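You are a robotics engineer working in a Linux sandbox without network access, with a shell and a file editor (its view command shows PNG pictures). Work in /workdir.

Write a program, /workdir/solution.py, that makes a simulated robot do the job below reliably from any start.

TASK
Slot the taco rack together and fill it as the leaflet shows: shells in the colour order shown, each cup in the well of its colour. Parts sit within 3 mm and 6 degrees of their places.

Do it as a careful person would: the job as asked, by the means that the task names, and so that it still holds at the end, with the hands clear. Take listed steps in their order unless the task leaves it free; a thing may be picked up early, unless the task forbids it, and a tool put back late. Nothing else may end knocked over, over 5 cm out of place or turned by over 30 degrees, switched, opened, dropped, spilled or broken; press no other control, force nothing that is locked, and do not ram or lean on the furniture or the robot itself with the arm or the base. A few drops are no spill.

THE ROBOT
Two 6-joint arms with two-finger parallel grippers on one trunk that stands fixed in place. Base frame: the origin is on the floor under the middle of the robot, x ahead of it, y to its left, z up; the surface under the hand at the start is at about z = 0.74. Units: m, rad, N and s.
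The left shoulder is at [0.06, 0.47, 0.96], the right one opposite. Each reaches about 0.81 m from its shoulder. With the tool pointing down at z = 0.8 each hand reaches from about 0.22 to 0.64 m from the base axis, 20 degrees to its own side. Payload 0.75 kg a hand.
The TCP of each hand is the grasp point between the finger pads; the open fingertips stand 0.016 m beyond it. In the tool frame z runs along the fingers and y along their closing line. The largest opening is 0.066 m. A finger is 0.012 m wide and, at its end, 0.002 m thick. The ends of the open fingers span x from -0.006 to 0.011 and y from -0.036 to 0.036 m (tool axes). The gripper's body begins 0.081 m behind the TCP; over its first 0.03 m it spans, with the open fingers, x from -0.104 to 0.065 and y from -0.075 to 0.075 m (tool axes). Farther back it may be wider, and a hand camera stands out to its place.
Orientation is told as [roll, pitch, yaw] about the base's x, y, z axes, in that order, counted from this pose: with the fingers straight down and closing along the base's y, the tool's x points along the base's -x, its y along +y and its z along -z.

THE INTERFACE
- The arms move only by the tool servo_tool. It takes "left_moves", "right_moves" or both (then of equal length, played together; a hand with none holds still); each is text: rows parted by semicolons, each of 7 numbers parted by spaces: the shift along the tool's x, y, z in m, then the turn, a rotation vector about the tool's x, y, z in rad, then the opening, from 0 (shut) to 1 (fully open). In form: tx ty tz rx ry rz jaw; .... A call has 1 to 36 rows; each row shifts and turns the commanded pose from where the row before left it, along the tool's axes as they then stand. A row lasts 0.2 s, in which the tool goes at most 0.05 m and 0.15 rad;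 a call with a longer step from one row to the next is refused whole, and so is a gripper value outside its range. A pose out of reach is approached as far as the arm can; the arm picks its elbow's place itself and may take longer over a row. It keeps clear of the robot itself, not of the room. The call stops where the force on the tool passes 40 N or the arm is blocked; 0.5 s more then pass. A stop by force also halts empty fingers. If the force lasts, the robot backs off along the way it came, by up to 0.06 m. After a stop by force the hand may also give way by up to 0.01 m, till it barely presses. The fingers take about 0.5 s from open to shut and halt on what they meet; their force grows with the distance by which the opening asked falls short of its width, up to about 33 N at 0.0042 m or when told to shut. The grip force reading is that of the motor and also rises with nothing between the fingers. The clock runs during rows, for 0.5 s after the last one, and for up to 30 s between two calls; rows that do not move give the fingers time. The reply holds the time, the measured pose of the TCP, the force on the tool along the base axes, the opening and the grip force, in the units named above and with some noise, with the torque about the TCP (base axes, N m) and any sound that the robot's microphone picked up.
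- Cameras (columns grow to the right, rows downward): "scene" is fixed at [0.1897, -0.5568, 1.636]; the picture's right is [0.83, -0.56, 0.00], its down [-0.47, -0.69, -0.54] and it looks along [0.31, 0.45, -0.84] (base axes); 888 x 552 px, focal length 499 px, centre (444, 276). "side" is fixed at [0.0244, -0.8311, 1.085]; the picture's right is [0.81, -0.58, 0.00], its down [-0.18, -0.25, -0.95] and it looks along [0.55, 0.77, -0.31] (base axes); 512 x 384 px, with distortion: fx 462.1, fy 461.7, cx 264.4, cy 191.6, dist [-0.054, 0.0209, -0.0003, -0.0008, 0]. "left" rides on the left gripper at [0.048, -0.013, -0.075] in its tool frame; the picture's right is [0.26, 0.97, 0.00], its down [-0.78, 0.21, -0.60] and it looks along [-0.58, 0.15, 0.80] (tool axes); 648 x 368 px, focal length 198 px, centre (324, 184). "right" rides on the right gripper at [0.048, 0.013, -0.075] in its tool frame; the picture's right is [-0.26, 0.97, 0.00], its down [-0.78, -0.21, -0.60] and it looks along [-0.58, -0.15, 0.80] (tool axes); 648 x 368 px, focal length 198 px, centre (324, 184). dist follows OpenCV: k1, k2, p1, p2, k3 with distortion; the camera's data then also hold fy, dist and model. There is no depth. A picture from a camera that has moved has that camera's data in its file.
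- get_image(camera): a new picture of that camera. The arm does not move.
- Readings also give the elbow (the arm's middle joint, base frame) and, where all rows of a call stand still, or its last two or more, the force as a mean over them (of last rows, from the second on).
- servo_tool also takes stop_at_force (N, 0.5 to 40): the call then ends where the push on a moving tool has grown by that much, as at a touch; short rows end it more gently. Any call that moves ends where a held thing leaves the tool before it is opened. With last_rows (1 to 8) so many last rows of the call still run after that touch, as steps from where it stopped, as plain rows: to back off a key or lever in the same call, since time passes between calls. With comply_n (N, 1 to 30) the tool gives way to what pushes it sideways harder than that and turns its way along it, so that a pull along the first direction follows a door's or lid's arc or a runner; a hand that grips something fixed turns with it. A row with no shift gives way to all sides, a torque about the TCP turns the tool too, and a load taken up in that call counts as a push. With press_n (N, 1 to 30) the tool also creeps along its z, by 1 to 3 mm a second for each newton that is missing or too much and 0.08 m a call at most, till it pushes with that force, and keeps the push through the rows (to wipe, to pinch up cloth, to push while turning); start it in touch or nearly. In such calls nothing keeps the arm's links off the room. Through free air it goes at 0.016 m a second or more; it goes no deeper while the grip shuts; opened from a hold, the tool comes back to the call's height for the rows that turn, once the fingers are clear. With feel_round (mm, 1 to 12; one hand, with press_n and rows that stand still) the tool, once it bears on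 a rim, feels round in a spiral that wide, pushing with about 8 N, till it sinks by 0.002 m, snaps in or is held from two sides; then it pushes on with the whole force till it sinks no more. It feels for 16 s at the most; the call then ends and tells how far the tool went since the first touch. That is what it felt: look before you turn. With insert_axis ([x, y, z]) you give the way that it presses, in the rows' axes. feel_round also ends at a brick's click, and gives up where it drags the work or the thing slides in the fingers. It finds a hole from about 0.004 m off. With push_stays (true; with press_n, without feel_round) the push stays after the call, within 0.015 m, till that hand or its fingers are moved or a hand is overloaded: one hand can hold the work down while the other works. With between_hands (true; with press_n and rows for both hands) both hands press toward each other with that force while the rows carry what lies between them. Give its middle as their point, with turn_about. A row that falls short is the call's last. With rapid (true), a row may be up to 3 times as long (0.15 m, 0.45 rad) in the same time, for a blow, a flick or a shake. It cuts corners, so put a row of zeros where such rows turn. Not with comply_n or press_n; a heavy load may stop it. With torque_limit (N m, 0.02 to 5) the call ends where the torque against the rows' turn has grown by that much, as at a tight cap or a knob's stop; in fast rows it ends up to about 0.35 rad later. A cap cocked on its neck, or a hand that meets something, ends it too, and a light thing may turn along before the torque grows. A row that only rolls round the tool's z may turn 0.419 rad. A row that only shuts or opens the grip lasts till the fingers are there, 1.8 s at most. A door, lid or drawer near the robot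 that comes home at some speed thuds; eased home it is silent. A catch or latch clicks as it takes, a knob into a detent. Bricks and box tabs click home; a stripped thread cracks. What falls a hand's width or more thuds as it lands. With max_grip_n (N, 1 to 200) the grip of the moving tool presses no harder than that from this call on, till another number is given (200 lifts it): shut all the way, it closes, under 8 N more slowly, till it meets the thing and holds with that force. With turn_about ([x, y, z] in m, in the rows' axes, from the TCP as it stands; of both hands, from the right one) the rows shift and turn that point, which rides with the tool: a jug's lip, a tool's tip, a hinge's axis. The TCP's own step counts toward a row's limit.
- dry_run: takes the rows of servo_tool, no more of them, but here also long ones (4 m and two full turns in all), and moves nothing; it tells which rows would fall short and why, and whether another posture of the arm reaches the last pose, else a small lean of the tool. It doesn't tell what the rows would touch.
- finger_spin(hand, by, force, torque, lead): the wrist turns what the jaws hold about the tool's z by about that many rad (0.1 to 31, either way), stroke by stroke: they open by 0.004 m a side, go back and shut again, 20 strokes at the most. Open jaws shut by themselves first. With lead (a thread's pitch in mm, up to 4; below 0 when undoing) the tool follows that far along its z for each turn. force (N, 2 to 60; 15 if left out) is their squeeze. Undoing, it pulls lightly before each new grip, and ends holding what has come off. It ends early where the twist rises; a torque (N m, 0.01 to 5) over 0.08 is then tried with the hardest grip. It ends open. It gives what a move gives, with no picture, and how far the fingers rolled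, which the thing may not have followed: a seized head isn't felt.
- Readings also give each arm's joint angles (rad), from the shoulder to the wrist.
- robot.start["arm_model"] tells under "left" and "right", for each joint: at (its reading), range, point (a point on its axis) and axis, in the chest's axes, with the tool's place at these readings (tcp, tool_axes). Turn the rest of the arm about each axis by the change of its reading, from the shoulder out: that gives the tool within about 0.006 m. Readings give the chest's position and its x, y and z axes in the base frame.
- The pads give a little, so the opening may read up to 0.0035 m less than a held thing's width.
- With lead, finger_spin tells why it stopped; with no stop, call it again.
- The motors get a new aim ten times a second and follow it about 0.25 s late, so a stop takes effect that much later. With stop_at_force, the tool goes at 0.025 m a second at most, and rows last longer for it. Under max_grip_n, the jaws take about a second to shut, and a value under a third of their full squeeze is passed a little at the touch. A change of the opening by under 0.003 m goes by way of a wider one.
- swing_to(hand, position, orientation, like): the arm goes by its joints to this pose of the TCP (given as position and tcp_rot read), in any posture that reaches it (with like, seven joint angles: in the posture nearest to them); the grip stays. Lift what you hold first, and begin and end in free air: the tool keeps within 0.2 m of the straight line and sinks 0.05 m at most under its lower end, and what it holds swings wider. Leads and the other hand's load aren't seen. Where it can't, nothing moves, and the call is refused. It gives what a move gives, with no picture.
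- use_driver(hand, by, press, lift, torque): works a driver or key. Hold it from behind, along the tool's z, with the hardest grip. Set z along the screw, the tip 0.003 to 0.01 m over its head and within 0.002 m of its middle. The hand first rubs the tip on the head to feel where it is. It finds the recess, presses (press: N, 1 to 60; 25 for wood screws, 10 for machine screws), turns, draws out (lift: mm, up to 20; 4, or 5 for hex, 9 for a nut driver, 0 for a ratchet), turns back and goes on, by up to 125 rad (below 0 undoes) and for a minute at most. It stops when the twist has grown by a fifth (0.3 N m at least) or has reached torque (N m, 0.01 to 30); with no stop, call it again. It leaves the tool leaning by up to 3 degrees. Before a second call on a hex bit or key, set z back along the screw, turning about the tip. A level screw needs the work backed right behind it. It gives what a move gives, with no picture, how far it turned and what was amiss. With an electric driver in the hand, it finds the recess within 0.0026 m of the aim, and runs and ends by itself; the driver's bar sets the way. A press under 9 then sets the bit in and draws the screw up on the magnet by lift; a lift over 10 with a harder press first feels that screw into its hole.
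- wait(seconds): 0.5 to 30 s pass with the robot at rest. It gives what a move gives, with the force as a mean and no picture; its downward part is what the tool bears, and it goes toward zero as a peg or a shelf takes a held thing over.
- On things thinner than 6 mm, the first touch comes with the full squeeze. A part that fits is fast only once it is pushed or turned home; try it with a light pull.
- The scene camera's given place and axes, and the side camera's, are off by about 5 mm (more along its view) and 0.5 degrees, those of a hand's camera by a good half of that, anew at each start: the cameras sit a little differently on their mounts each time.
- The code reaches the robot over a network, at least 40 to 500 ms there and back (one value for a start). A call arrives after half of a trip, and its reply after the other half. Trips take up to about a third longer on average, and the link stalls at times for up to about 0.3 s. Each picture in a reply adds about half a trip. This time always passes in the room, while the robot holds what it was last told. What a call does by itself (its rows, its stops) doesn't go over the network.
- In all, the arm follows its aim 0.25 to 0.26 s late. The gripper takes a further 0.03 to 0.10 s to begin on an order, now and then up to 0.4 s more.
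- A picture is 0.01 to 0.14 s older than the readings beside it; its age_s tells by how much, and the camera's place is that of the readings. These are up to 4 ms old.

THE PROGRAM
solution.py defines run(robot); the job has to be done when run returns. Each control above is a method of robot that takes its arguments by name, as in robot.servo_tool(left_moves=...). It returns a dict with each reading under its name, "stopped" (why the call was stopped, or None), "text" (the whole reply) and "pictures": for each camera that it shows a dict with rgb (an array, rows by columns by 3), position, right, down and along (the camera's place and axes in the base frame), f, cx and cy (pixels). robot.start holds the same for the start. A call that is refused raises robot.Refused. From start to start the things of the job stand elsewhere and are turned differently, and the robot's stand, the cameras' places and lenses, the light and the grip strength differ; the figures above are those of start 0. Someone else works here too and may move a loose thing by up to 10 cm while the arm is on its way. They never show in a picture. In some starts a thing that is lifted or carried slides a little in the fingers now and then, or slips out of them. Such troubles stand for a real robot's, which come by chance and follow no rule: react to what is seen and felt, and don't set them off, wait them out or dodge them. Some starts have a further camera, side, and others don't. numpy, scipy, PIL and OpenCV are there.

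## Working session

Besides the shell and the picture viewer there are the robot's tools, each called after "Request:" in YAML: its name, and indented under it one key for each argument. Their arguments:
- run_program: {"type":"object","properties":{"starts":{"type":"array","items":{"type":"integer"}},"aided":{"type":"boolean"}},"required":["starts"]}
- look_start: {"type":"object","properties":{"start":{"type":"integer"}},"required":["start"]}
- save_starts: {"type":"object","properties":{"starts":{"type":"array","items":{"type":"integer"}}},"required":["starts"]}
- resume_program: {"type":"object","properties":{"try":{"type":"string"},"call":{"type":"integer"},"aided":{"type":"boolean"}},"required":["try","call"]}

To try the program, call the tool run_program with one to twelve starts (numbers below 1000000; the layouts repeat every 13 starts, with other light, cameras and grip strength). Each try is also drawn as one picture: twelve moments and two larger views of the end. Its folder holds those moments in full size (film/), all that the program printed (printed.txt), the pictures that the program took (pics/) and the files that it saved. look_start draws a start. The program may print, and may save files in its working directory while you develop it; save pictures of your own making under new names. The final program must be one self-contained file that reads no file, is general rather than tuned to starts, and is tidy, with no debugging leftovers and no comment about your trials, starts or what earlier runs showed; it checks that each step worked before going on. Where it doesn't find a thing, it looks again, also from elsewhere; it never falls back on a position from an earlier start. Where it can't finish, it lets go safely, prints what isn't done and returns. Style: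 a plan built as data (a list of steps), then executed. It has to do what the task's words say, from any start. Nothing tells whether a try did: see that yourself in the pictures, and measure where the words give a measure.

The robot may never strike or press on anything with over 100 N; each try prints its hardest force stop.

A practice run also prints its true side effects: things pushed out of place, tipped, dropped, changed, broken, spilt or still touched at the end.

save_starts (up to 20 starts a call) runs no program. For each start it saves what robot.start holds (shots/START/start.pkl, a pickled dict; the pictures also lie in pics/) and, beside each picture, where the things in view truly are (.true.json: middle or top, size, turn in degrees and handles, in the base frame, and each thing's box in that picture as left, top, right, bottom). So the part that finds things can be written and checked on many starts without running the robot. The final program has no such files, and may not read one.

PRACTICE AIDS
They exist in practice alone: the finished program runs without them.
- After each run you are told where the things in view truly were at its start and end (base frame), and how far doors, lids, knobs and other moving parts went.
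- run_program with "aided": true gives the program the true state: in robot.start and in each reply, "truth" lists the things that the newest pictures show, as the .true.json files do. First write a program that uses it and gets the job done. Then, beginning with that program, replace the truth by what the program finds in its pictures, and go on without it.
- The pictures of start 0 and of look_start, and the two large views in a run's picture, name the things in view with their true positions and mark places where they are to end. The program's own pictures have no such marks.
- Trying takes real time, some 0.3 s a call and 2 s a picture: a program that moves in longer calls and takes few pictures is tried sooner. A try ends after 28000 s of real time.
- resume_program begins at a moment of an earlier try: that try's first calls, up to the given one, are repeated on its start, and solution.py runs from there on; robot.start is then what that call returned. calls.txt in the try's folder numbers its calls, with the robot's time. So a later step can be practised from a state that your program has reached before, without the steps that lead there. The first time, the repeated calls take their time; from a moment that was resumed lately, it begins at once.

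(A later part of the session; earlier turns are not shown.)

```bash
cd /workdir/dev && cat src/h_bench.py src/e_arm.py
```

```text
# ---------------------------------------------------------------- knowing the table and moving over it

REGION = grid((0.17, 0.86), (-0.66, 0.5), 6 * MM)
PARKS = [(0.22, 0.42, 1.0), (0.24, 0.17, 1.04)]
SURE, LIKELY = 0.55, 0.38
ROUGHLY = np.array([7 * MM, 7 * MM, 0, 0, 0, 3 * DEG])
NEARLY = np.array([2 * MM, 2 * MM, 0, 0, 0, 0.8 * DEG])


class Bench:
    """The arms and the things, with the means to look at them and to move among them."""

    def __init__(self, robot):
        self.robot = robot
        self.arms = {side: Arm(robot, side) for side in SHOULDERS}
        self.board, self.holder = Thing(BOARD_KIND), Thing(HOLDER_KIND)
        self.bystanders = [Thing(TURNTABLE_KIND), Thing(LEAFLET_KIND)]
        self.parts = [Thing(kind, frame((0, y, 6 * MM)), self.holder) for kind, y in HOLDER_STOCK]
        self.parts += [Thing(kind) for kind in LOOSE_STOCK]
        self.things = [self.board, self.holder, *self.bystanders, *self.parts]
        self.scene_pose = camera_pose(robot.start['pictures']['scene'])
        self.scene, self.decoys = None, []

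    def other(self, arm):
        return next(other for other in self.arms.values() if other is not arm)

    def load(self, arm):
        return next((thing for thing in self.parts if thing.bearer is arm), None)

    def bodies(self, *without):
        return [thing.body for thing in self.things if thing not in without]

    def group(self, root):
        """The things that rest on a thing, with itself."""
        return [thing for thing in self.things if thing.root is root]

    def outline(self, root):
        return [(thing.kind.shape, inverse(root.pose) @ thing.pose) for thing in self.group(root)]

    # ------------------------------------------------------------ moving

    def missing(self):
        return [thing for thing in self.things if thing.lost and thing not in self.bystanders]

    def way_to(self, arm, goal, bodies=()):
        """A clear way for a hand, or None; and points on the hand and on its load."""
        load, points = self.load(arm), hand_points(max(arm.width, arm.jaw * OPEN))
        if load:
            points = np.vstack([points, carry(load.place, load.kind.points)])
        floor = [(PALM_FLOOR[0], raised(SAME, 0.06))] if self.missing() else []
        routes = [route] if load and load.kind.stands else [route, joint_route]
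        return clear_way(arm.side, arm.goal, goal, points, [*FURNITURE, *floor, *self.bodies(load), *bodies], routes), points

    def in_the_way(self, other, poses, points):
        """Whether an arm comes near the points on their way through the poses, and nearer than it is at first."""
        rooms = clearance(carry(np.array(poses), points), other.bodies)
        return rooms.min() < min(0.025, rooms[0] - 2 * MM)

    def travel(self, arm, goal, then=()):
        """Take a hand to a pose through free air; the other arm makes room for that, and for the poses after it."""
        way, points = self.way_to(arm, goal)
        if way is None and not self.load(arm):
            self.park(arm)
            way, points = self.way_to(arm, goal)
        if way is None:
            raise Trouble(f'the {arm.side} arm has no clear way')
        other = self.other(arm)
        if self.in_the_way(other, [*way, *then], points) and not self.load(other):
            self.park(other)
        arm.follow(way)

    def park(self, arm, spot=PARKS[0]):
        goal = pointing(np.multiply(spot, (1, arm.sign, 1)), 0)
        if arm.on_track and norm(gap(arm.goal, goal)) < 0.01:
            return
        way = arm.on_track and (self.way_to(arm, goal, self.other(arm).bodies)[0] or self.way_to(arm, goal)[0])
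        if way:
            arm.follow(way)
        else:
            self.lift_clear(arm)
            arm.swing(goal)

    def lift_clear(self, arm, height=0.15):
        rise = TABLE + height - carry(arm.goal, TIP)[2]
        if rise > 0:
            arm.shift(within_reach(arm.side, raised(arm.goal, rise)), 0.015)

    def clear_viewpoints(self, arm, tools, bodies=()):
        """(cost, tool) of those viewpoints that the arm can take with room to spare, the easiest first."""
        bodies = [*FURNITURE, *self.bodies(), *bodies]
        costs = strain(arm.side, tools) + 4 * np.linalg.norm(tools[:, :3, 3] - arm.goal[:3, 3], axis=1)
        able = np.isfinite(costs)
        costs[able] += crowding(clearance(carry(tools[able], hand_points(OPEN)), bodies), 0.025, 0.045)
        return [(costs[index], tools[index]) for index in np.argsort(costs) if np.isfinite(costs[index])]

    def watch(self, arm, thing, pose, bodies=()):
        """Put a hand where its camera best sees a thing at a pose, and the board; tells whether there is such a place."""
        others = [*self.bodies(thing, self.board), *self.other(arm).bodies]
        slack = freedom(pose, pose, [2 * MM, 1 * MM, 2 * MM, 1 * DEG, 2 * DEG, 0.5 * DEG])
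        tools = np.array([*viewpoints(arm, carry(pose, thing.kind.middle)), arm.goal])
        options = []
        for cost, tool in self.clear_viewpoints(arm, tools, [*bodies, *self.other(arm).bodies])[:50]:
            view = arm.view_from(tool)
            doubts = (doubt(view, thing.kind.shape, pose, slack, others)
                      + doubt(view, BOARD, self.board.pose, arm.wobble(self.board.pose, 2), [*others, (thing.kind.shape, pose)]))
            options.append((cost + 6 * doubts, tool))
        tried = []
        for _, tool in sorted(options, key=lambda option: option[0])[:16]:
            if len(tried) < 2 and all(norm(gap(tool, other)[:3]) > 0.06 for other in tried):
                arm.set_jaws(OPEN, wait=False)
                way, points = self.way_to(arm, tool)
                if way and not self.in_the_way(self.other(arm), way, points):
                    arm.follow(way)
                    tried.append(tool)
                    if self.anchor(arm, arm.look()):
                        break
        return bool(tried)

    # ------------------------------------------------------------ finding things

    def overview(self, data=None):
        data = data or self.robot.get_image(camera='scene')['pictures']['scene']
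        arms = [body for arm in self.arms.values() for body in arm.bodies]
        self.scene = Picture(data, self.scene_pose, Picture(data, self.scene_pose, blockers=arms).table_gain(), arms)
        return self.scene

    def candidates(self, picture, thing, region=REGION):
        """(merit, pose) of the places where a picture may show a thing that stands on the table."""
        kind = thing.kind
        others = [other.body for other in self.things if not other.root.lost and other.root is not thing]
        yaws = {LEAFLET_KIND: (-0.5, 0.5), TURNTABLE_KIND: (0, 0.01)}.get(kind, (0, 2 * np.pi / len(kind.twins)))
        found = spot(picture, self.outline(thing), [(STANDING, yaws)], kind.key, region, others, 5 if kind.stands else 3)
        if len(kind.twins) > 2:
            ring = at_height(circle(0.040), 0.03)
            found = [(merit * (1 - excess(lookup(picture.tone('wood'), picture.project(carry(pose, ring))).mean(), 0.4, 0.6)), pose)
                     for merit, pose in found]
        return [(merit, level(pose)) for merit, pose in found]

    def vacant(self, thing, pose):
        """Whether a thing could stand at a pose: no other is known there, and it was not looked for there in vain."""
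        core = carry(pose, at_height((np.vstack([thing.kind.sole, thing.kind.middle]) + thing.kind.middle)[:, :2] / 2, 0.01))
        known = [other.body for other in self.things if not other.root.lost and other.root is not thing]
        in_vain = sum(kind is thing.kind and norm(place[:2, 3] - pose[:2, 3]) < 0.03 for kind, place in self.decoys)
        return clearance(core, known) > 0 and in_vain < 2

    def outlooks(self):
        """Pictures of the table, from ever more places."""
        for park in PARKS:
            for arm in self.arms.values():
                self.park(arm, park)
            yield self.overview()
        for arm in self.arms.values():
            self.park(arm)
        for arm, (x, y, heading) in itertools.product(self.arms.values(), ((0.42, 0.36, 0), (0.33, 0.14, -0.6))):
            if not self.load(arm):
                arm.set_jaws(OPEN, wait=False)
                self.travel(arm, pointing((x, y * arm.sign, 0.98), heading * arm.sign, 40 * DEG))
                yield arm.look()

    def survey(self, needed=None):
        """Look for the things whose places are not known, until those that are needed are found."""
        needed, seen = needed or self.missing(), {thing.kind: [] for thing in self.things if thing.lost}
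        if not any(thing.lost for thing in needed):
            return
        for count, picture in enumerate(self.outlooks()):
            for kind, found in seen.items():
                missing = [thing for thing in self.things if thing.lost and thing.kind is kind]
                if missing:
                    found += self.candidates(picture, missing[0])
                for thing in missing:
                    merit, pose = max((place for place in found if self.vacant(thing, place[1])),
                                      key=lambda place: place[0], default=(0, None))
                    if merit > (SURE if count < 2 and thing in self.parts else LIKELY):
                        thing.place, thing.lost = pose, False
            if not any(thing.lost for thing in needed):
                return
        raise Trouble('not found: ' + ', '.join(thing.kind.name for thing in needed if thing.lost))

    def fit_near(self, arm, picture, thing, guess, sizes, wobble=1.0):
        """(merit, fit) of a standing thing, with all that rests on it, near a guess in a hand's picture."""
        parts, others = self.outline(thing), self.bodies(*self.group(thing)) + self.other(arm).bodies
        slack = np.c_[freedom(guess, guess, sizes), arm.wobble(guess, wobble)]
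        fit = locate(picture, parts, guess, slack, others)
        return np.sqrt(fit.support * likeness(picture, parts, fit.pose, others)), fit

    def sight(self, arm, picture, thing, sizes, wobble=1.0):
        """Place a standing thing by a hand's picture, which is searched if the thing isn't where it was."""
        last = level(thing.pose)
        merit, fit = self.fit_near(arm, picture, thing, last, sizes, wobble)
        if merit < SURE:
            nearby = REGION[np.linalg.norm(REGION - carry(last, thing.kind.key[1])[:2], axis=1) < 0.15]
            guesses = [pose for _, pose in self.candidates(picture, thing, nearby) if self.vacant(thing, pose)]
            fits = [self.fit_near(arm, picture, thing, guess, ROUGHLY, wobble) for guess in guesses]
            merit, fit = max([(merit, fit), *fits], key=lambda option: option[0])
        if merit < LIKELY:
            thing.lost = True
            self.decoys.append((thing.kind, last))
            raise Trouble(f'the {thing.kind.name} is not where it was')
        thing.place = fit.pose
        return gap(last, fit.pose)

    # ------------------------------------------------------------ measuring

    def anchor(self, arm, picture):
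        """Place the board by a hand's picture, where that shows enough of it."""
        board, others = level(self.board.pose), self.bodies(self.board) + self.other(arm).bodies
        fit = locate(picture, [(BOARD, SAME)], board, np.c_[freedom(board, board, NEARLY), arm.wobble(board, 1.5)], others)
        if fit.support > 0.55 and fit.count > 25:
            self.board.place = fit.pose
            return True
        return False

    def pictures_of_rack(self, arms):
        """A picture from each hand, placed so that all agree on the board as the last one sees it."""
        pictures, places, anchored = [], [], False
        for arm in arms:
            pictures.append(arm.look())
            anchored |= self.anchor(arm, pictures[-1])
            places.append(inverse(self.board.pose) @ pictures[-1].pose)
        if not anchored and len(arms) > 1 and norm(self.sight(arms[0], pictures[0], self.board, ROUGHLY)[:2]) > 0.01:
            raise Trouble('the board has been moved')
        for arm, picture, place in zip(arms, pictures, places):
            picture.pose = self.board.pose @ place if anchored else picture.pose
            picture.blockers += self.other(arm).bodies
        return pictures

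    def measure(self, thing, pictures, slack):
        """Place a part by pictures, the most telling first; returns how well it fits that one."""
        parts, others, best = [(thing.kind.shape, SAME)], self.bodies(thing), (-1, None)
        for widening in (1, 3):
            fit = locate(pictures[0], parts, thing.pose, slack * widening, others)
            best = max(best, (fit.support if fit.count > 15 else 0, fit), key=lambda option: option[0])
            if best[0] > 0.65:
                break
        support, fit = best
        if support > LIKELY:
            for picture in pictures[1:]:
                fit = refine(picture, parts, fit.pose, np.linalg.cholesky(fit.spread), others=others, reaches=(3, 2, 2, 1.5))
            thing.put(fit.pose, thing.bearer)
        return support

    # ------------------------------------------------------------ calibration

    def calibration_views(self, arm):
        """Five poses that show the board, as unlike in their joint angles as can be had with ease."""
        tools = np.vstack([viewpoints(arm, carry(self.board.pose, (x, 0, BOARD_TOP)), (0.22, 0.28), (-30, 0, 30))
                           for x in (-0.08, 0.08)])
        tools = tools[carry(tools, hand_points(OPEN))[..., 2].min(1) > TABLE + 0.085]
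        costs, tools = map(np.array, zip(*self.clear_viewpoints(arm, tools)))
        joints, chosen = joints_for(arm.side, tools) * (3, 2, 2, 1, 1.5, 0.7), [costs.argmin()]
        while len(chosen) < 5:
            chosen.append((np.linalg.norm(joints[:, None] - joints[chosen], axis=2).min(1) - 0.15 * costs).argmax())
        return tools[chosen[:1] + sorted(chosen[1:], key=lambda index: joints[index, 5])]

    def calibrate_camera(self, arm):
        self.travel(arm, pointing((0.29, 0.22 * arm.sign, 0.885), 0, -22 * DEG))
        pictures, widths = [], []
        for width in (OPEN / 2, OPEN):
            arm.set_jaws(width)
            pictures.append(arm.look())
            widths.append(arm.width)
        arm.mount = find_mount(arm.side, pictures, widths)[0]

    def calibrate(self):
        """Find how the cameras sit and how far the joints' readings are off, from pictures of the board."""
        self.survey([self.board])
        seen_from_afar, sightings = self.board.pose, []
        for arm in self.arms.values():
            self.calibrate_camera(arm)
            for count, tool in enumerate(self.calibration_views(arm)):
                self.travel(arm, tool)
                board = self.board.pose
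                self.sight(arm, arm.look(), self.board, ROUGHLY, wobble=(10, 6, 4, 3, 3)[count])
                sightings.append((arm.side, arm.joints, inverse(arm.pose) @ self.board.pose))
< truncated lines 277-279 >
...h.side, each.goal)
                                                                          + offsets[each.side] - each.offsets)
            self.park(arm)
        if np.median(misfits.reshape(2, -1), axis=1).max() > 3:
            raise Trouble('the views of the board disagree')
        board, picture = self.board.pose, self.overview()
        slack = freedom(board, self.scene_pose, [8 * MM, 8 * MM, 15 * MM] + [0.7 * DEG] * 3)
        fits = [refine(picture, [(BOARD, SAME)], board, slack, start) for start in
                (seen_from_afar, search(picture, [(BOARD, SAME)], board, slack))]
        self.scene_pose = board @ inverse(max(fits, key=lambda fit: fit.count).pose) @ self.scene_pose
        for thing in self.things:
            thing.lost = thing.bearer is None and thing is not self.board


# ---------------------------------------------------------------- the arms

SHOULDERS = {'left': np.array([0.06, 0.47, 0.96]), 'right': np.array([0.06, -0.47, 0.96])}
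UPPER_ARM, FOREARM, HAND, CRANK = 0.30585, 0.300, 0.1997, 0.1962
JOINT_LOW = np.array([-2.9, -1.7, 0.1, -2.1, 0.27, -2.85])
JOINT_HIGH = np.array([2.9, 1.14, 3.0, 2.1, 2.12, 2.85])
REACH = 0.578
OPEN = 0.066
DOWN = np.diag([-1.0, 1.0, -1.0])
WIND_UP = np.array([5, 14, 8, 6, 6, 6]) * 1e-3
BIAS_LIMITS = np.array([0.015] * 3 + [0.03] * 3)
OFFSET_SIZES = np.array([0.02, 0.015, 0.015, 0.04, 0.04, 0.08])


class Trouble(Exception):
    """Something did not go as it should."""


def links_at(side, joints):
    """The poses of the upper arm, the forearm and the tool, each with z along it."""
    upper = frame(SHOULDERS[side], about(Z, joints[0]) @ about(Y, joints[1] + CRANK))
    fore = upper @ frame(Z * UPPER_ARM, about(Y, joints[2] - CRANK))
    hand = fore @ frame(Z * FOREARM, about(Z, joints[3]) @ about(Y, joints[4]) @ about(Z, joints[5]))
    return upper, fore, hand @ frame(Z * HAND)


def tool_at(side, joints):
    return links_at(side, joints)[2]


def wrist_of(side, tools):
    return tools[..., :3, 3] - HAND * tools[..., :3, 2] - SHOULDERS[side]


def joints_for(side, tools):
    x, y, z = np.moveaxis(wrist_of(side, tools), -1, 0)
    bend = np.arccos(np.clip((x * x + y * y + z * z - UPPER_ARM ** 2 - FOREARM ** 2) / (2 * UPPER_ARM * FOREARM), -1, 1))
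    swing = np.arctan2(y, x)
    lift = np.arctan2(np.hypot(x, y), z) - np.arctan2(FOREARM * np.sin(bend), UPPER_ARM + FOREARM * np.cos(bend))
    hand = about(Y, -lift - bend) @ about(Z, -swing) @ tools[..., :3, :3]
    return np.stack([swing, lift - CRANK, bend + CRANK, np.arctan2(hand[..., 1, 2], hand[..., 0, 2]),
                     np.arccos(np.clip(hand[..., 2, 2], -1, 1)), np.arctan2(hand[..., 2, 1], -hand[..., 2, 0])], -1)


def strain(side, tools, spare=0.0):
    """How awkward poses are for the arm; endless where it can't take them, even with the spare share of its margins."""
    stretch = np.linalg.norm(wrist_of(side, tools), axis=-1)
    costs, near = np.full(stretch.shape, np.inf), stretch < REACH + 0.01 * spare
    joints = joints_for(side, tools[near])
    able = ((joints > JOINT_LOW - 0.07 * spare) & (joints < JOINT_HIGH + 0.07 * spare)).all(-1)
    roll, pitch, twist = joints[:, 3:].T
    costs[near] = np.where(able, excess(stretch[near], REACH - 0.03, 0.015) + excess(abs(roll), 1.3, 0.5)
                           + excess(abs(pitch - 1.25), 0.6, 0.15) + excess(abs(twist), 1.8, 0.5), np.inf)
    return costs


def smooth(side, poses):
    """Whether the arm can go through the poses with no joint having to jump."""
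    return abs(np.diff(joints_for(side, np.array(poses)), axis=0)).max(initial=0) < 0.4


def within_reach(side, tool):
    """The pose, drawn toward the shoulder as far as the arm's length asks."""
    wrist = wrist_of(side, tool)
    over = norm(wrist[:2]) - np.sqrt(max((REACH - MM) ** 2 - wrist[2] ** 2, 0))
    return frame(np.r_[-unit(wrist[:2]) * max(over, 0), 0]) @ tool


def lag(joints, way):
    """How far each joint's aim must lead it, against weight and friction, when it turns that way."""
    out = UPPER_ARM * np.sin(joints[1] + CRANK) + FOREARM * np.sin(joints[1] + joints[2])
    return (np.array([0, 1.5 - 43 * out, -4, 0, 0, 0]) + way * np.array([2, 2 + 27 * out, 6.7, 3.3, 3, 2])) * 1e-3


def pointing(position, heading, tilt=0.0):
    """A tool pose with the camera behind it, looking along the heading, and the fingers tilted that way."""
    return frame(position, about(Z, heading) @ about(Y, -tilt) @ DOWN)


def twist_and_lean(side, tool):
    """The tool's turn about the vertical, counted round from the arm's bearing, and its lean within that."""
    rotation = tool[:3, :3] @ DOWN
    wrist = wrist_of(side, tool)
    bearing = np.arctan2(wrist[1], wrist[0])
    twist = bearing + wrap(np.arctan2(rotation[1, 0] - rotation[0, 1], rotation[0, 0] + rotation[1, 1]) - bearing)
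    return np.r_[twist, turn_of(about(Z, -twist) @ rotation)]


def shares(count):
    """Shares of a way that start and end gently."""
    return (1 - np.cos(np.pi * np.arange(1, count + 1) / count)) / 2


def line(start, end, pace=0.02):
    """Poses on the straight way between two, with at most about pace metres from one to the next."""
    step = gap(start, end)
    count = int(np.ceil(1.5 * max(norm(step[:3]), 0.3 * norm(step[3:]), 1e-6) / pace))
    return [nudged(start, step * share) for share in shares(count)]


def steady_line(start, end, pace):
    """Poses on the straight way between two, evenly spaced."""
    step = gap(start, end)
    count = int(np.ceil(max(norm(step[:3]), 0.15 * norm(step[3:]), 1e-6) / pace))
    return [nudged(start, step * (index + 1) / count) for index in range(count)]


def route(side, start, end, pace=0.03):
    """Poses on a way that stays within reach and unwinds the wrist; what is upright at both ends stays so."""
    ends = np.array([np.r_[(wrist_of(side, tool) + SHOULDERS[side])[:2], tool[2, 3], twist_and_lean(side, tool)]
                     for tool in (start, end)])
    step = ends[1] - ends[0]
    length = max(norm(step[:3]), norm(end[:3, 3] - start[:3, 3]), 0.3 * norm(step[3:]), 1e-6)
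    poses = []
    for share in shares(int(np.ceil(1.5 * length / pace))):
        x, y, z, twist, *lean = ends[0] + step * share
        rotation = about(Z, twist) @ turn(lean) @ DOWN
        poses.append(within_reach(side, frame((x + HAND * rotation[0, 2], y + HAND * rotation[1, 2], z), rotation)))
    return poses


def joint_route(side, start, end, pace=0.08):
    """Poses on the way on which all joints turn evenly."""
    first, last = joints_for(side, np.array([start, end]))
    count = int(np.ceil(1.5 * max(*abs(last - first) * (1.6, 1.6, 1.2, 1, 1, 0.8), 1e-6) / pace))
    return [tool_at(side, first + (last - first) * share) for share in shares(count)]


def drawn_mount(side):
    s = 1 if side == 'left' else -1
    return camera_pose({'position': (0.0482, -0.0126 * s, -0.0745), 'right': (0.2560 * s, 0.9667, 0),
                        'down': (-0.7757, 0.2053 * s, -0.5968), 'along': (-0.5769, 0.1528 * s, 0.8024)})


class Arm:
    """One arm with its camera. Poses are true ones: the offsets of the joints' readings are allowed for."""

    def __init__(self, robot, side):
        self.robot, self.side, self.sign = robot, side, 1 if side == 'left' else -1
        self.offsets, self.bias, self.way = np.zeros(6), np.zeros(6), np.zeros(6)
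        self.mount, self.gain, self.jaw = drawn_mount(side), None, 1.0
        self.lens = Picture(robot.start['pictures'][side], SAME)
        self.read(robot.start)
        self.lose_track()

    def read(self, reply):
        roll, pitch, yaw = reply[self.side + '_tcp_rot']
        self.reading = frame(reply[self.side + '_position'], about(Z, yaw) @ about(Y, pitch) @ about(X, roll) @ DOWN)
        self.joints = joints_for(self.side, self.reading)
        self.width = reply[self.side + '_width']

    def lose_track(self):
        """Go on from the measured pose, where the robot's commanded pose isn't known."""
        self.aim, self.goal, self.passed, self.on_track = self.reading, self.pose, self.joints, False

    def swing(self, pose):
        """Go to a pose by the joints, through free air; the commanded pose is known again after that."""
        joints = joints_for(self.side, pose) - self.offsets
        aim = tool_at(self.side, joints + lag(joints, 0))
        orientation = Rotation.from_matrix(aim[:3, :3] @ DOWN).as_euler('xyz')
        posture = np.insert(joints * (-self.sign, 1, 1, -self.sign, 1, -self.sign), 2, 0)
        self.read(self.robot.swing_to(hand=self.side, position=aim[:3, 3].tolist(), orientation=orientation.tolist(),
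                                      like=posture.tolist()))
        self.aim, self.goal, self.passed, self.bias, self.on_track = aim, pose, joints, np.zeros(6), True

    @property
    def pose(self):
        return tool_at(self.side, self.joints + self.offsets)

    @property
    def bodies(self):
        upper, fore, tool = links_at(self.side, self.joints + self.offsets)
        return [(LINK, upper), (LINK, fore)] + hand_bodies(self.width, tool)

    def send(self, aims):
        """Command the poses, one a row, and take the readings after them."""
        rows, last = [], self.aim
        for aim in aims:
            step = gap(last, aim)
            count = int(np.ceil(max(norm(step[:3]) / 0.048, norm(step[3:]) / 0.145, 1e-9)))
            for _ in range(count):
                local = (step.reshape(2, 3) @ last[:3, :3]).ravel() / count
                last = nudged(last, step / count)
                rows.append((' '.join(f'{value:.6f}' for value in (*local, self.jaw)), last))
        for first in range(0, len(rows), 36):
            texts, poses = zip(*rows[first:first + 36])
            reply = self.robot.servo_tool(**{self.side + '_moves': ';'.join(texts)})
            self.read(reply)
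            self.aim = poses[-1]
            if reply['stopped'] or 'out of reach' in reply['text']:
                self.lose_track()
                raise Trouble(f'the {self.side} arm stopped: {reply["stopped"] or "out of reach"}')

    def follow(self, poses):
        """Go through the poses, leading each joint by its lag."""
        if np.isinf(strain(self.side, np.array(poses[-1:]), spare=1)).any() or not smooth(self.side, poses):
            raise Trouble(f'the {self.side} arm cannot reach there')
        aims = []
        for pose in poses:
            wanted = joints_for(self.side, nudged(pose, self.bias)) - self.offsets
            moves = abs(wanted - self.passed) > 1.5e-3
            self.way = np.where(moves, np.sign(wanted - self.passed), self.way)
            self.passed = np.where(moves, wanted, self.passed)
            aims.append(tool_at(self.side, wanted + lag(wanted, self.way)))
        self.goal = poses[-1]
        self.send(aims)

    def shift(self, pose, pace=0.02):
        self.follow(line(self.goal, pose, pace))

    def settle(self, pose, tolerance, tries=5):
        """Bring the hand within the tolerance of a pose in free air, each joint set to carry on downward."""
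        joints = joints_for(self.side, pose)
        wind_up = WIND_UP * np.where(joints_for(self.side, raised(pose, -0.01)) - joints < -1.5e-3, -1, 1)
        run_in = [tool_at(self.side, joints - wind_up * share) for share in (1, 1, 0.6, 0.3, 0.1, 0)]
        for attempt in range(tries):
            self.follow(line(self.goal, run_in[0], 0.012)[:-1] + run_in)
            miss = gap(self.pose, pose)
            if max(norm(miss[:3] * (1, 1, 0.4)), norm(miss[3:] * (0.05, 0.05, 0.12))) < tolerance * (1 + attempt / 5):
                return
            self.bias = np.clip(self.bias + (0.8 if attempt == 0 else 0.55) * miss, -BIAS_LIMITS, BIAS_LIMITS)

    def relax(self):
        """Stop pushing sideways on what the hand touches, and press down on it only lightly."""
        pose = raised(self.pose, -1.5 * MM)
        self.passed = joints_for(self.side, nudged(pose, self.bias)) - self.offsets
        self.follow([pose])

    def set_jaws(self, width, wait=True):
        self.jaw = float(np.clip(width / OPEN, 0, 1))
        if wait:
            self.send([self.aim] * 2)

    def view_from(self, tool):
        return View(tool @ self.mount, self.lens.f, self.lens.centre, self.lens.size, [*pair(FINGERS, OPEN, tool), TRUNK])

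    def look(self):
        reply = self.robot.get_image(camera=self.side)
        data, camera = reply['pictures'][self.side], self.pose @ self.mount
        blockers = [*pair(FINGERS, self.width, self.pose), TRUNK]
        if self.gain is None:
            self.gain = Picture(data, camera, blockers=blockers).table_gain()
        return Picture(data, camera, self.gain, blockers)

    def wobble(self, pose, scale=1.0):
        """How far a pose that this hand's camera sees may be off through the hand's own pose."""
        return freedom(pose, self.pose, [0.7 * MM] * 3 + [0.25 * DEG] * 3) * scale


def find_mount(side, pictures, widths):
    """Where a camera truly sits on its hand, from the fingers in its pictures; also the share of edges that agree."""
    drawn_at, rng, fits = drawn_mount(side), np.random.default_rng(0), []
    for picture in pictures:
        picture.pose, picture.blockers = drawn_at, []
    wide = freedom(SAME, drawn_at, [2.5 * MM] * 3 + [0.25 * DEG] * 3)
    for attempt in range(16):
        picture, edges = pictures[attempt % len(pictures)], pair(FINGER_EDGES, widths[attempt % len(pictures)])
        if attempt < 2:
            rough = search(picture, edges, SAME, wide, rng=rng, reaches=(8, 7, 6, 5, 4, 3, 2, 2))
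        else:
            rough = search(picture, edges, nudged(SAME, wide @ rng.standard_normal(6)), wide / 2, rng=rng)
        pose, slack, supports = SAME, wide, []
        for picture, width in zip(pictures, widths):
            fit = refine(picture, pair(FINGER_EDGES, width), pose, slack, rough)
            pose, rough, slack = fit.pose, fit.pose, np.linalg.cholesky(fit.spread)
            supports.append(fit.support)
        fits.append((inverse(pose) @ drawn_at, np.mean(supports)))
        if fits[-1][1] > 0.8:
            break
    return max(fits, key=lambda fit: fit[1])


def find_offsets(sightings, board):
    """The offsets of both arms' joint readings, the board's pose, and the misfit of each sighting of it.

    A sighting holds the side, the joint readings and the board's pose in the tool frame.
    """
    def unpack(values):
        offsets = dict(zip(SHOULDERS, values[:12].reshape(2, 6) * OFFSET_SIZES))
        return offsets, nudged(board, np.r_[values[12:14] * 12 * MM, 0, 0, 0, values[14] * 2 * DEG])

    def misfits(values):
        offsets, pose = unpack(values)
        return np.array([gap(tool_at(side, joints + offsets[side]), pose @ inverse(seen))
                         for side, joints, seen in sightings]) / ([0.6 * MM] * 3 + [0.2 * DEG] * 3)

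    values = least_squares(lambda v: np.r_[misfits(v).ravel(), v], np.zeros(15), loss='soft_l1').x
    return (*unpack(values), np.sqrt((misfits(values) ** 2).mean(1)))
```

```bash
cd /workdir/dev && cat hook.py lg.py; ls ../runs | tail -30
```

```text
# ---------------------------------------------------------------- development harness
import pickle, time, traceback, builtins
np.set_printoptions(linewidth=220, suppress=True, precision=1)
LOG, NOTES, CALLS, STATE, VIEWS = [], [], [0], {'truth': [], 'clock': 0, 'job': None}, []
STOP_AFTER = None


def note(*a):
    NOTES.append('[%d %.0fs] ' % (CALLS[0], STATE['clock']) + ' '.join(('%.2f' % x) if isinstance(x, float) else str(x) for x in a))


def print(*a):
    note('PRINT', *a); builtins.print(*a)


class Spy:
    def __init__(s, robot):
        s.robot, s.start, s.Refused = robot, robot.start, robot.Refused
        LOG.append(('start', {}, robot.start))

    def __getattr__(s, name):
        def call(**k):
            r = getattr(s.robot, name)(**k)
            CALLS[0] += 1
            STATE['clock'] = r.get('clock', STATE['clock'])
            if name == 'get_image': STATE['truth'] = r.get('truth') or []
            if r.get('stopped'): note('STOPPED', r['stopped'])
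            for l in r['text'].split('\n'):
                if 'sound' in l or 'heard' in l: note('SOUND', l)
            keep = dict(r)
            if r.get('pictures'):
                keep['pictures'] = {c: {**d, 'rgb': cv2.imencode('.png', np.asarray(d['rgb']))[1]} for c, d in r['pictures'].items()}
            LOG.append((name, k, keep))
            return r
        return call


TRUE_NAME = {'board': 'taco board', 'holder': 'slotted holder', 'yellow shell': 'taco shell', 'purple shell': 'taco shell',
             'red cup': 'salsa cup', 'green cup': 'guacamole cup'}


def tpose(t):
    y = t['yaw'] * DEG + (np.pi / 2 if t['name'] in ('cross foot', 'taco shell', 'slotted holder') else 0)
    return flat(*t['centre'], y)


def versus(thing, pose=None):
    """estimate minus truth, in the thing's axes"""
    pose = thing.pose if pose is None else pose
    c = pose @ frame(thing.kind.middle)
    ts = [t for t in STATE['truth'] if t['name'] == TRUE_NAME.get(thing.kind.name, thing.kind.name)]
    if not ts: return 'T?'
    t = min(ts, key=lambda t: norm(c[:3, 3] - t['centre']))
    d = (c[:3, 3] - t['centre']) @ c[:3, :3]
    return 'T%s y%.0f t%s' % (np.round(d * 1e3).astype(int), wrap(yaw_of(c) - yaw_of(tpose(t)), np.pi) / DEG * (len(thing.kind.twins) < 3), t['tilt'])


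def show(step):
    return '%s%s' % (step[:3] * 1e3, step[3:] / DEG)


def spy_on(owner, name, after, before=None):
    inner = getattr(owner, name) if not isinstance(owner, dict) else owner[name]
    def outer(*a, **k):
        token = before(*a, **k) if before else None
        r = inner(*a, **k)
        after(r, token, *a, **k)
        return r
    if isinstance(owner, dict): owner[name] = outer
    else: setattr(owner, name, outer)


def snap(job, picture, thing, tag):
    pictures = picture if isinstance(picture, list) else [picture]
    for p in pictures:
        VIEWS.append(dict(call=p.call, camera=p.camera, pose=p.pose.copy(), gain=p.gain_, tag=tag, thing=job.things.index(thing),
                          blockers=[([k for k, s in NAMED.items() if s is sh][0], q) for sh, q in p.blockers],
                          things=[(t.kind.name, t.pose.copy()) for t in job.things]))


NAMED = {'f1': FINGERS[1], 'f-1': FINGERS[-1], 'palm': PALM, 'wrist': WRIST, 'link': LINK, 'trunk': TRUNK[0]}
G_ = globals()
nothing = lambda *a, **k: None
def tagpic(r, _, arm):
    r.call, r.camera, r.gain_ = CALLS[0], arm.side, arm.gain
spy_on(Arm, 'look', tagpic)
spy_on(Job, '__init__', lambda r, _, job, robot: STATE.update(job=job))
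spy_on(Bench, 'candidates', lambda r, _, job, pic, th, *a: note('  cand', th.kind.name, ' | '.join('%.2f %s %s' % (m, np.round(p[:2, 3] * 100).astype(int), versus(th, p)) for m, p in sorted(r, key=lambda o: -o[0]) if m > .2)))
spy_on(Bench, 'fit_near', lambda r, _, job, arm, pic, th, guess, *a: note('  fit', arm.side[0], th.kind.name, 'merit', float(r[0]), 'sup', r[1].support, r[1].count, show(gap(guess, r[1].pose)), versus(th, r[1].pose)))
spy_on(Bench, 'sight', lambda r, _, job, arm, pic, th, *a, **k: snap(job, pic, th, 'sight'))
spy_on(Bench, 'anchor', lambda r, old, job, arm, pic: r or note('  anchor failed', arm.side))
def after_measure(r, old, job, th, pics, slack):
    snap(job, pics, th, 'measure')
    near = min((s for s in SEATS if s.kind is th.kind), key=lambda s: norm((job.board.pose @ s.place)[:3, 3] - th.pose[:3, 3]))
    off = min((gap(SAME, inverse(job.board.pose @ near.place @ tw) @ th.pose) for tw in th.kind.twins), key=lambda g: norm(g[3:]))
    note('  meas', th.kind.name, len(pics), 'sup', float(r), 'd', show(gap(SAME, inverse(old) @ th.place)), ('seat ' + show(off)) if norm(off[:3]) < .08 else '', versus(th), 'B', versus(job.board))
spy_on(Bench, 'measure', after_measure, lambda job, th, *a: th.place)
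spy_on(Arm, 'settle', lambda r, c, arm, pose, *a: note('  settle', arm.side[0], CALLS[0] - c, show(gap(pose, arm.pose)), 'bias', show(arm.bias)), lambda *a: CALLS[0])
spy_on(Job, 'tug', nothing, lambda job, th, side, tug: note('tug', th.kind.name, side, th.pose[:2, 3] * 100, yaw_of(th.pose) / DEG, 'tilt', np.arccos(-tug[0][2, 2]) / DEG))
spy_on(Arm, 'swing', nothing, lambda arm, p: note('swing', arm.side))
spy_on(Arm, 'set_jaws', lambda r, _, arm, w, **k: w in (0, CRADLE) and note('  shut', arm.width * 1e3, show(gap(arm.goal, arm.pose))))
spy_on(G_, 'find_mount', lambda r, _, side, *a: note('mount', side, float(r[1]), show(gap(drawn_mount(side), r[0]))))
spy_on(G_, 'find_offsets', lambda r, _, s, b: len(s) % 5 or note('offsets', r[0]['left'] * 1e3, r[0]['right'] * 1e3, r[2]))
spy_on(G_, 'plan_haul', lambda r, _, *a: note('haul', r and (round(float(r.cost), 1), r.way[-1][:2, 3] * 100, round(yaw_of(r.way[-1]) / DEG), r.side, r.pinch[1:], int(r.steps), [t.kind.name for t in r.in_the_way])))
spy_on(Job, 'pick', nothing, lambda job, th, c: note('pick', th.kind.name, c.side, 'cost', float(c.cost), 'grip', int(c.grip), th.pose[:2, 3] * 100))
spy_on(Job, 'put_down', nothing, lambda job, arm, th, p: note('put down', th.kind.name, p[:2, 3] * 100))
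spy_on(Job, 'let_go', nothing, lambda job, arm, th, p: note('let go'))
spy_on(Job, 'lower', lambda r, *a: note('lowered', r), lambda *a: note('lower'))
spy_on(Bench, 'watch', lambda r, _, job, arm, th, pose, *a: note('watch', r, 'range', norm((arm.pose @ arm.mount)[:3, 3] - pose[:3, 3]), carry(inverse(pose), (arm.pose @ arm.mount)[:3, 3]) * 100))
CHECKS, RESUME = {}, None
def checkpoint(job, step):
    ref = lambda b: None if b is None else b.side if isinstance(b, Arm) else job.things.index(b)
    CHECKS[CALLS[0]] = pickle.dumps(dict(step=step.name, call=CALLS[0], hauls=job.hauls, scene_pose=job.scene_pose,
        arms={s: {k: v for k, v in vars(a).items() if k not in ('robot', 'lens')} for s, a in job.arms.items()},
        lens={s: (a.lens.f, a.lens.centre, a.lens.size) for s, a in job.arms.items()},
        things=[(t.place, ref(t.bearer), t.lost) for t in job.things], filled={k: ref(t) for k, t in job.filled.items()}))
def restore(job, d):
    ref = lambda b: None if b is None else job.arms[b] if isinstance(b, str) else job.things[b]
    for s, a in job.arms.items():
        vars(a).update(d['arms'][s]); a.lens = View(SAME, *d['lens'][s])
    for t, (p, b, l) in zip(job.things, d['things']): t.place, t.bearer, t.lost = p, ref(b), l
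    job.hauls, job.scene_pose, job.filled = d['hauls'], d['scene_pose'], {k: ref(t) for k, t in d['filled'].items()}
    LOG.extend([LOG[0]] * d['call']); CALLS[0] = d['call']
    job.overview()
def before_step(job, step, *a):
    if RESUME and not CHECKS: restore(job, RESUME)
    STATE['step'] = step
    checkpoint(job, step)
    note('STEP', step.name)
    if STOP_AFTER is not None and STOP_AFTER in STATE.get('last', ''): raise SystemExit
    STATE['last'] = step.name
spy_on(Job, 'sits', lambda r, _, job, th, seat, *a: note('SITS', seat.name, r))
spy_on(Job, 'recover', lambda r, _, job, **k: (checkpoint(job, STATE['step']), note('RECOVERED')))
spy_on(Job, 'set_in', nothing, lambda job, *a: (checkpoint(job, STATE['step']), note('SET_IN')))
spy_on(G_, 'carry_out', nothing, before_step)
real_run = run


def run(robot):
    t = time.time()
    try:
        spy = Spy(robot)
        if RESUME:
            del PLAN[:[s.name for s in PLAN].index(RESUME['step'])]
            blank = dict(rgb=np.zeros((4, 4, 3), np.uint8), f=1, cx=1, cy=1, position=Z, right=X, down=Y, along=Z)
            spy.start = {'pictures': {c: blank for c in ('scene', 'left', 'right')}}
            for s in SHOULDERS: spy.start.update({s + '_position': X, s + '_tcp_rot': X, s + '_width': 0})
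        real_run(spy)
    except SystemExit:
        pass
    except Exception:
        note(traceback.format_exc())
        builtins.print(traceback.format_exc()[-500:])
    note('wall %.0f cpu %.0f' % (time.time() - t, time.process_time()))
    builtins.print(NOTES[-1])
    if not G_.get('REPLAY'):
        pickle.dump(LOG, open('log.pkl', 'wb'))
        pickle.dump(VIEWS, open('views.pkl', 'wb'))
        pickle.dump(CHECKS, open('checks.pkl', 'wb'))
        open('notes.txt', 'w').write('\n'.join(NOTES) + '\n')
exec(open('/workdir/dev/lib.py').read())
def log(run): return pickle.load(open(f'/workdir/runs/{run}/log.pkl','rb'))
def dec(d): return {**d,'rgb':cv2.imdecode(d['rgb'],1)} if np.ndim(d['rgb'])<3 else d
NAMED = {'f1': FINGERS[1], 'f-1': FINGERS[-1], 'palm': PALM, 'wrist': WRIST, 'link': LINK, 'trunk': TRUNK[0]}
KINDS={k.name:k for k in globals().copy().values() if isinstance(k,Kind)}
def views(run): return pickle.load(open(f'/workdir/runs/{run}/views.pkl','rb'))
def vp(L,v): return Picture(dec(L[v['call']][2]['pictures'][v['camera']]),v['pose'],v['gain'],[(NAMED[k],p) for k,p in v['blockers']])
def vdraw(L,v,k=1.0,crop=None):
    p=vp(L,v); B=[(KINDS[n].shape,q) for n,q in v['things']]
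    im=overlay(p,[([(B[v['thing']][0],I4)],B[v['thing']][1],(0,255,0)),([(BOARD,I4)],B[0][1],(255,0,255))],k,crop,B)
    cv2.putText(im,'%d %s %s'%(v['call'],v['camera'],v['tag']),(3,14),0,.5,(0,255,255),1); return im
def raw(L,c):
    (cam,d),=L[c][2]['pictures'].items(); im=dec(d)['rgb'][...,::-1].copy(); cv2.putText(im,'%d %s'%(c,cam),(3,14),0,.5,(0,255,255),1); return im
def zoom(L,v,size=(430,300),margin=1.25):
    p=vp(L,v); n,q=v['things'][v['thing']]; px=p.project(carry(q,KINDS[n].shape.corners)); px=np.clip(px,0,p.size); c=(px.min(0)+px.max(0))/2
    k=min(np.array(size)/(np.ptp(px,axis=0)*margin+20)); h=np.array(size)/k/2; c=np.clip(c,np.minimum(h,p.size/2),np.maximum(p.size-h,p.size/2)); lo=np.maximum(c-h,0); im=vdraw(L,v,k,(*lo,*(c+h)))
    out=np.zeros((size[1],size[0],3),np.uint8); im=im[:size[1],:size[0]]; out[:im.shape[0],:im.shape[1]]=im; return out
def sheet(run,calls,cols=3,**k):
    L=log(run); V=views(run); mont([zoom(L,[v for v in V if v['call']==c][-1],**k) for c in calls],'/workdir/dev/v/a.png',cols)
015_start4
016_start4
017_start4
018_start1
019_start4
020_start4
021_start4
022_start4
023_start4
024_start1
024_start4
024_start7
024_start9
025_start130
025_start131
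025_start132
025_start133
025_start134
025_start135
025_start136
025_start137
025_start138
025_start139
025_start140
025_start141
026_start132
027_start132
028_start132
029_start132
030_start132
```

```bash
cd /workdir/runs && for n in 133 135 136; do echo == $n; grep -E "STEP|PRINT|haul|pick|put down|tug|RECOV" 025_start$n/notes.txt | cut -c1-170 | head -60; done
```

```text
== 133
[0 0s] STEP calibrate on the board
[38 116s] STEP bring the board within reach
[39 116s] haul (50.4, array([38.5, -0.5]), -108, 'right', (0.04, np.float64(1.2741556778080376)), 14, ['red cup', 'green cup'])
[39 116s] pick red cup left cost 0.00 grip 1 [41.2  1.8]
[49 157s] put down red cup [24.  3.]
[56 171s] pick green cup right cost 0.00 grip 1 [ 36.1 -10.9]
[68 198s] put down green cup [ 36.5 -27. ]
[96 240s] haul None
[96 240s] STEP set in the outer cross foot
[96 240s] pick cross foot left cost 0.00 grip 3 [54.2 20.4]
[128 300s] PRINT set in the outer cross foot: the cross foot does not sit well
[130 306s] RECOVERED
[138 335s] pick cross foot left cost 0.00 grip 3 [42.5 13.7]
[181 410s] STEP set in the inner cross foot
[181 410s] pick cross foot left cost 0.75 grip 5 [52.5 23.4]
[217 484s] STEP set in the first rail
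[217 484s] pick notched rail left cost 0.00 grip 3 [50.8 26.6]
[267 576s] STEP set in the second rail
[267 576s] pick notched rail left cost 0.13 grip 4 [49.3 30.1]
[325 665s] STEP set in a yellow shell in bay 1
[325 665s] pick yellow shell right cost 0.00 grip 0 [ 58.  -35.9]
[335 687s] put down yellow shell [ 24.  -19.5]
[341 703s] pick yellow shell right cost 6.03 grip 3 [ 24.1 -19.6]
[350 718s] put down yellow shell [29.  15.5]
[357 739s] pick yellow shell left cost 0.00 grip 0 [28.7 15. ]
[399 806s] STEP set in a yellow shell in bay 3
[399 806s] tug yellow shell right [ 79.3 -40.1] 46.82 tilt 45.00
[412 841s] tug yellow shell right [ 78.1 -38.4] 25.95 tilt 33.00
[422 858s] pick purple shell right cost 13.36 grip 4 [ 73.5 -26.4]
[433 878s] put down purple shell [24. 18.]
[440 897s] haul None
[440 897s] haul None
[440 897s] haul None
[440 897s] haul None
[440 897s] haul None
[440 897s] PRINT set in a yellow shell in bay 3: no arm could take a yellow shell to its place
[443 930s] RECOVERED
[443 930s] haul None
[443 930s] haul None
[443 930s] haul None
[443 930s] haul None
[443 930s] haul None
[443 930s] haul None
[443 930s] haul None
[443 930s] haul None
[443 930s] PRINT set in a yellow shell in bay 3: no arm could take a yellow shell to its place
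[445 962s] RECOVERED
[445 962s] haul None
[445 962s] haul None
[445 962s] haul None
[445 962s] haul None
[445 962s] haul None
[445 962s] haul None
[445 962s] haul None
[445 962s] haul None
[445 962s] PRINT set in a yellow shell in bay 3: no arm could take a yellow shell to its place
[445 962s] RECOVERED
[445 962s] haul None
[445 962s] haul None
[445 962s] haul None
== 135
[0 0s] STEP calibrate on the board
[37 128s] STEP bring the board within reach
[42 159s] haul (48.2, array([36. ,  9.5]), -57, 'right', (0.038, np.float64(1.0)), 14, ['red cup'])
[42 159s] pick red cup right cost 0.00 grip 1 [35.3 -6.7]
[51 180s] put down red cup [29. -7.]
[80 231s] haul None
[80 231s] STEP set in the outer cross foot
[80 231s] pick cross foot left cost 0.01 grip 3 [55.  18.8]
[114 312s] STEP set in the inner cross foot
[114 312s] pick cross foot left cost 1.04 grip 4 [55.1 15.3]
[150 385s] STEP set in the first rail
[150 385s] pick notched rail left cost 0.00 grip 3 [55.  22.4]
[189 449s] STEP set in the second rail
[189 449s] pick notched rail left cost 0.00 grip 3 [54.9 25.9]
[228 508s] STEP set in a yellow shell in bay 1
[228 508s] pick yellow shell right cost 0.00 grip 0 [ 57.9 -45. ]
[237 533s] put down yellow shell [ 24. -17.]
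[244 552s] pick yellow shell right cost 0.00 grip 0 [ 24.  -16.9]
[253 569s] put down yellow shell [ 24. -17.]
[259 579s] pick yellow shell right cost 0.00 grip 0 [ 23.9 -16.9]
[269 598s] put down yellow shell [ 24. -17.]
[275 609s] pick yellow shell right cost 0.00 grip 0 [ 23.9 -17. ]
[286 630s] put down yellow shell [ 24. -17.]
[292 640s] pick yellow shell right cost 0.00 grip 0 [ 24. -17.]
[301 657s] put down yellow shell [ 24. -17.]
[307 668s] pick yellow shell right cost 0.00 grip 0 [ 24.  -17.1]
[316 683s] put down yellow shell [ 24. -17.]
[322 694s] pick yellow shell right cost 0.00 grip 0 [ 24. -17.]
[331 710s] put down yellow shell [ 24. -17.]
[337 720s] pick yellow shell right cost 0.00 grip 0 [ 23.9 -17.1]
[346 736s] put down yellow shell [ 24. -17.]
[352 746s] PRINT set in a yellow shell in bay 1: no arm could take a yellow shell to its place
[356 753s] RECOVERED
[356 753s] pick yellow shell right cost 0.00 grip 0 [ 24.  -17.1]
[365 769s] put down yellow shell [ 24. -17.]
[371 779s] pick yellow shell right cost 0.00 grip 0 [ 23.8 -17.1]
[381 798s] put down yellow shell [ 24. -17.]
[387 808s] pick yellow shell right cost 0.00 grip 0 [ 23.9 -17. ]
[398 829s] put down yellow shell [ 24. -17.]
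[404 839s] pick yellow shell right cost 0.00 grip 0 [ 23.9 -17.1]
[413 855s] put down yellow shell [ 24. -17.]
[419 866s] pick yellow shell right cost 0.00 grip 0 [ 24.1 -17. ]
[428 882s] put down yellow shell [ 24. -17.]
[434 892s] pick yellow shell right cost 0.00 grip 0 [ 24. -17.]
[446 915s] put down yellow shell [ 24. -17.]
[452 925s] pick yellow shell right cost 0.00 grip 0 [ 23.7 -16.8]
[462 944s] put down yellow shell [ 24. -17.]
[468 954s] pick yellow shell right cost 0.00 grip 0 [ 24.  -16.9]
[477 971s] put down yellow shell [ 24. -17.]
[483 982s] PRINT set in a yellow shell in bay 1: no arm could take a yellow shell to its place
[486 986s] RECOVERED
[486 986s] pick yellow shell right cost 0.00 grip 0 [ 23.8 -17.2]
[495 1002s] put down yellow shell [ 24. -17.]
[501 1013s] pick yellow shell right cost 0.00 grip 0 [ 23.8 -16.9]
[510 1029s] put down yellow shell [ 24. -17.]
[516 1040s] pick yellow shell right cost 0.00 grip 0 [ 24.  -17.1]
[525 1057s] put down yellow shell [ 24. -17.]
[531 1067s] pick yellow shell right cost 0.00 grip 0 [ 23.9 -17. ]
[540 1084s] put down yellow shell [ 24. -17.]
[546 1094s] pick yellow shell right cost 0.00 grip 0 [ 23.9 -17.1]
== 136
[0 0s] STEP calibrate on the board
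[37 111s] STEP bring the board within reach
[41 134s] haul (41.5, array([41. ,  9.5]), -139, 'right', (0.05, np.float64(0.7741556778080376)), 14, ['green cup'])
[41 134s] pick green cup left cost 0.00 grip 1 [36.7  4.2]
[52 159s] put down green cup [26.5 15.5]
[83 224s] haul None
[83 224s] STEP set in the outer cross foot
[83 224s] pick cross foot left cost 0.00 grip 3 [55.6 30.8]
[117 284s] PRINT set in the outer cross foot: the cross foot does not sit well
[120 292s] RECOVERED
[128 318s] STEP set in the inner cross foot
[128 318s] pick cross foot left cost 0.00 grip 3 [55.5 34.3]
[164 392s] STEP set in the first rail
[164 392s] pick notched rail left cost 0.00 grip 3 [55.5 37.9]
[205 470s] STEP set in the second rail
[205 470s] pick notched rail left cost 0.00 grip 3 [55.5 41.4]
[244 530s] STEP set in a yellow shell in bay 1
[244 530s] tug yellow shell right [ 51.7 -24.7] 178.13 tilt 20.00
[254 554s] tug yellow shell right [ 53.4 -22.5] 158.81 tilt 20.00
[264 575s] tug yellow shell right [ 55.  -20.6] 137.78 tilt 20.00
[274 595s] tug yellow shell right [ 53.6 -22.9] 158.98 tilt 20.00
[285 618s] tug yellow shell right [ 55.3 -20.9] 137.68 tilt 20.00
[296 641s] tug yellow shell right [ 54.2 -22.9] 157.84 tilt 20.00
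[308 665s] tug yellow shell right [ 53.5 -25.5] 178.29 tilt 20.00
[318 686s] tug yellow shell right [ 55.5 -23.6] 160.67 tilt 20.00
[328 708s] PRINT set in a yellow shell in bay 1: no arm could take a yellow shell to its place
[331 713s] RECOVERED
[331 713s] tug yellow shell right [ 54.  -36.5] 173.23 tilt 20.00
[342 736s] tug yellow shell right [ 56.7 -21.2] 138.11 tilt 20.00
[353 758s] tug yellow shell right [ 55.4 -23.5] 159.08 tilt 20.00
[363 778s] tug yellow shell right [ 54.8 -26.2] -179.23 tilt 20.00
[373 798s] tug yellow shell right [ 56.4 -24.1] 163.26 tilt 20.00
[384 821s] tug yellow shell right [ 57.5 -21.7] 140.33 tilt 20.00
[395 842s] tug yellow shell right [ 56.8 -23.8] 160.34 tilt 20.00
[405 862s] tug yellow shell right [ 56.2 -26.3] 179.81 tilt 20.00
[415 882s] PRINT set in a yellow shell in bay 1: no arm could take a yellow shell to its place
[417 885s] RECOVERED
[417 885s] tug yellow shell right [ 56.9 -24. ] 158.96 tilt 20.00
[428 907s] tug yellow shell right [ 56.7 -26.7] -179.08 tilt 20.00
[439 929s] tug yellow shell right [ 57.8 -24.4] 162.45 tilt 20.00
[449 949s] tug yellow shell right [ 59.  -21.9] 140.25 tilt 20.00
[459 969s] tug yellow shell right [ 57.8 -24.1] 160.47 tilt 20.00
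[469 990s] tug yellow shell right [ 59.1 -21.6] 139.13 tilt 20.00
[480 1013s] tug yellow shell right [ 55.9 -34.4] 155.41 tilt 20.00
[490 1034s] tug yellow shell right [ 55.2 -36.9] 175.23 tilt 20.00
[500 1054s] PRINT set in a yellow shell in bay 1: no arm could take a yellow shell to its place
[502 1058s] RECOVERED
[502 1058s] tug yellow shell right [ 58.2 -23.8] 159.25 tilt 20.00
[513 1081s] tug yellow shell right [ 57.6 -26.4] 178.65 tilt 20.00
[524 1104s] tug yellow shell right [ 58.5 -24.1] 157.40 tilt 20.00
[534 1125s] tug yellow shell right [ 58.  -26.7] 178.38 tilt 20.00
[545 1147s] tug yellow shell right [ 58.8 -24.1] 157.02 tilt 20.00
[555 1168s] tug yellow shell right [ 58.2 -26.7] 176.93 tilt 20.00
[566 1191s] tug yellow shell right [ 59.1 -24.2] 155.78 tilt 20.00
[577 1213s] tug yellow shell right [ 58.5 -26.7] 175.68 tilt 20.00
[587 1234s] PRINT set in a yellow shell in bay 1: no arm could take a yellow shell to its place
[589 1238s] RECOVERED
[589 1238s] tug yellow shell right [ 59.3 -24.3] 155.14 tilt 20.00
[600 1260s] tug yellow shell right [ 58.7 -26.8] 175.74 tilt 20.00
[613 1287s] tug yellow shell right [ 59.5 -24.5] 155.37 tilt 33.00
```

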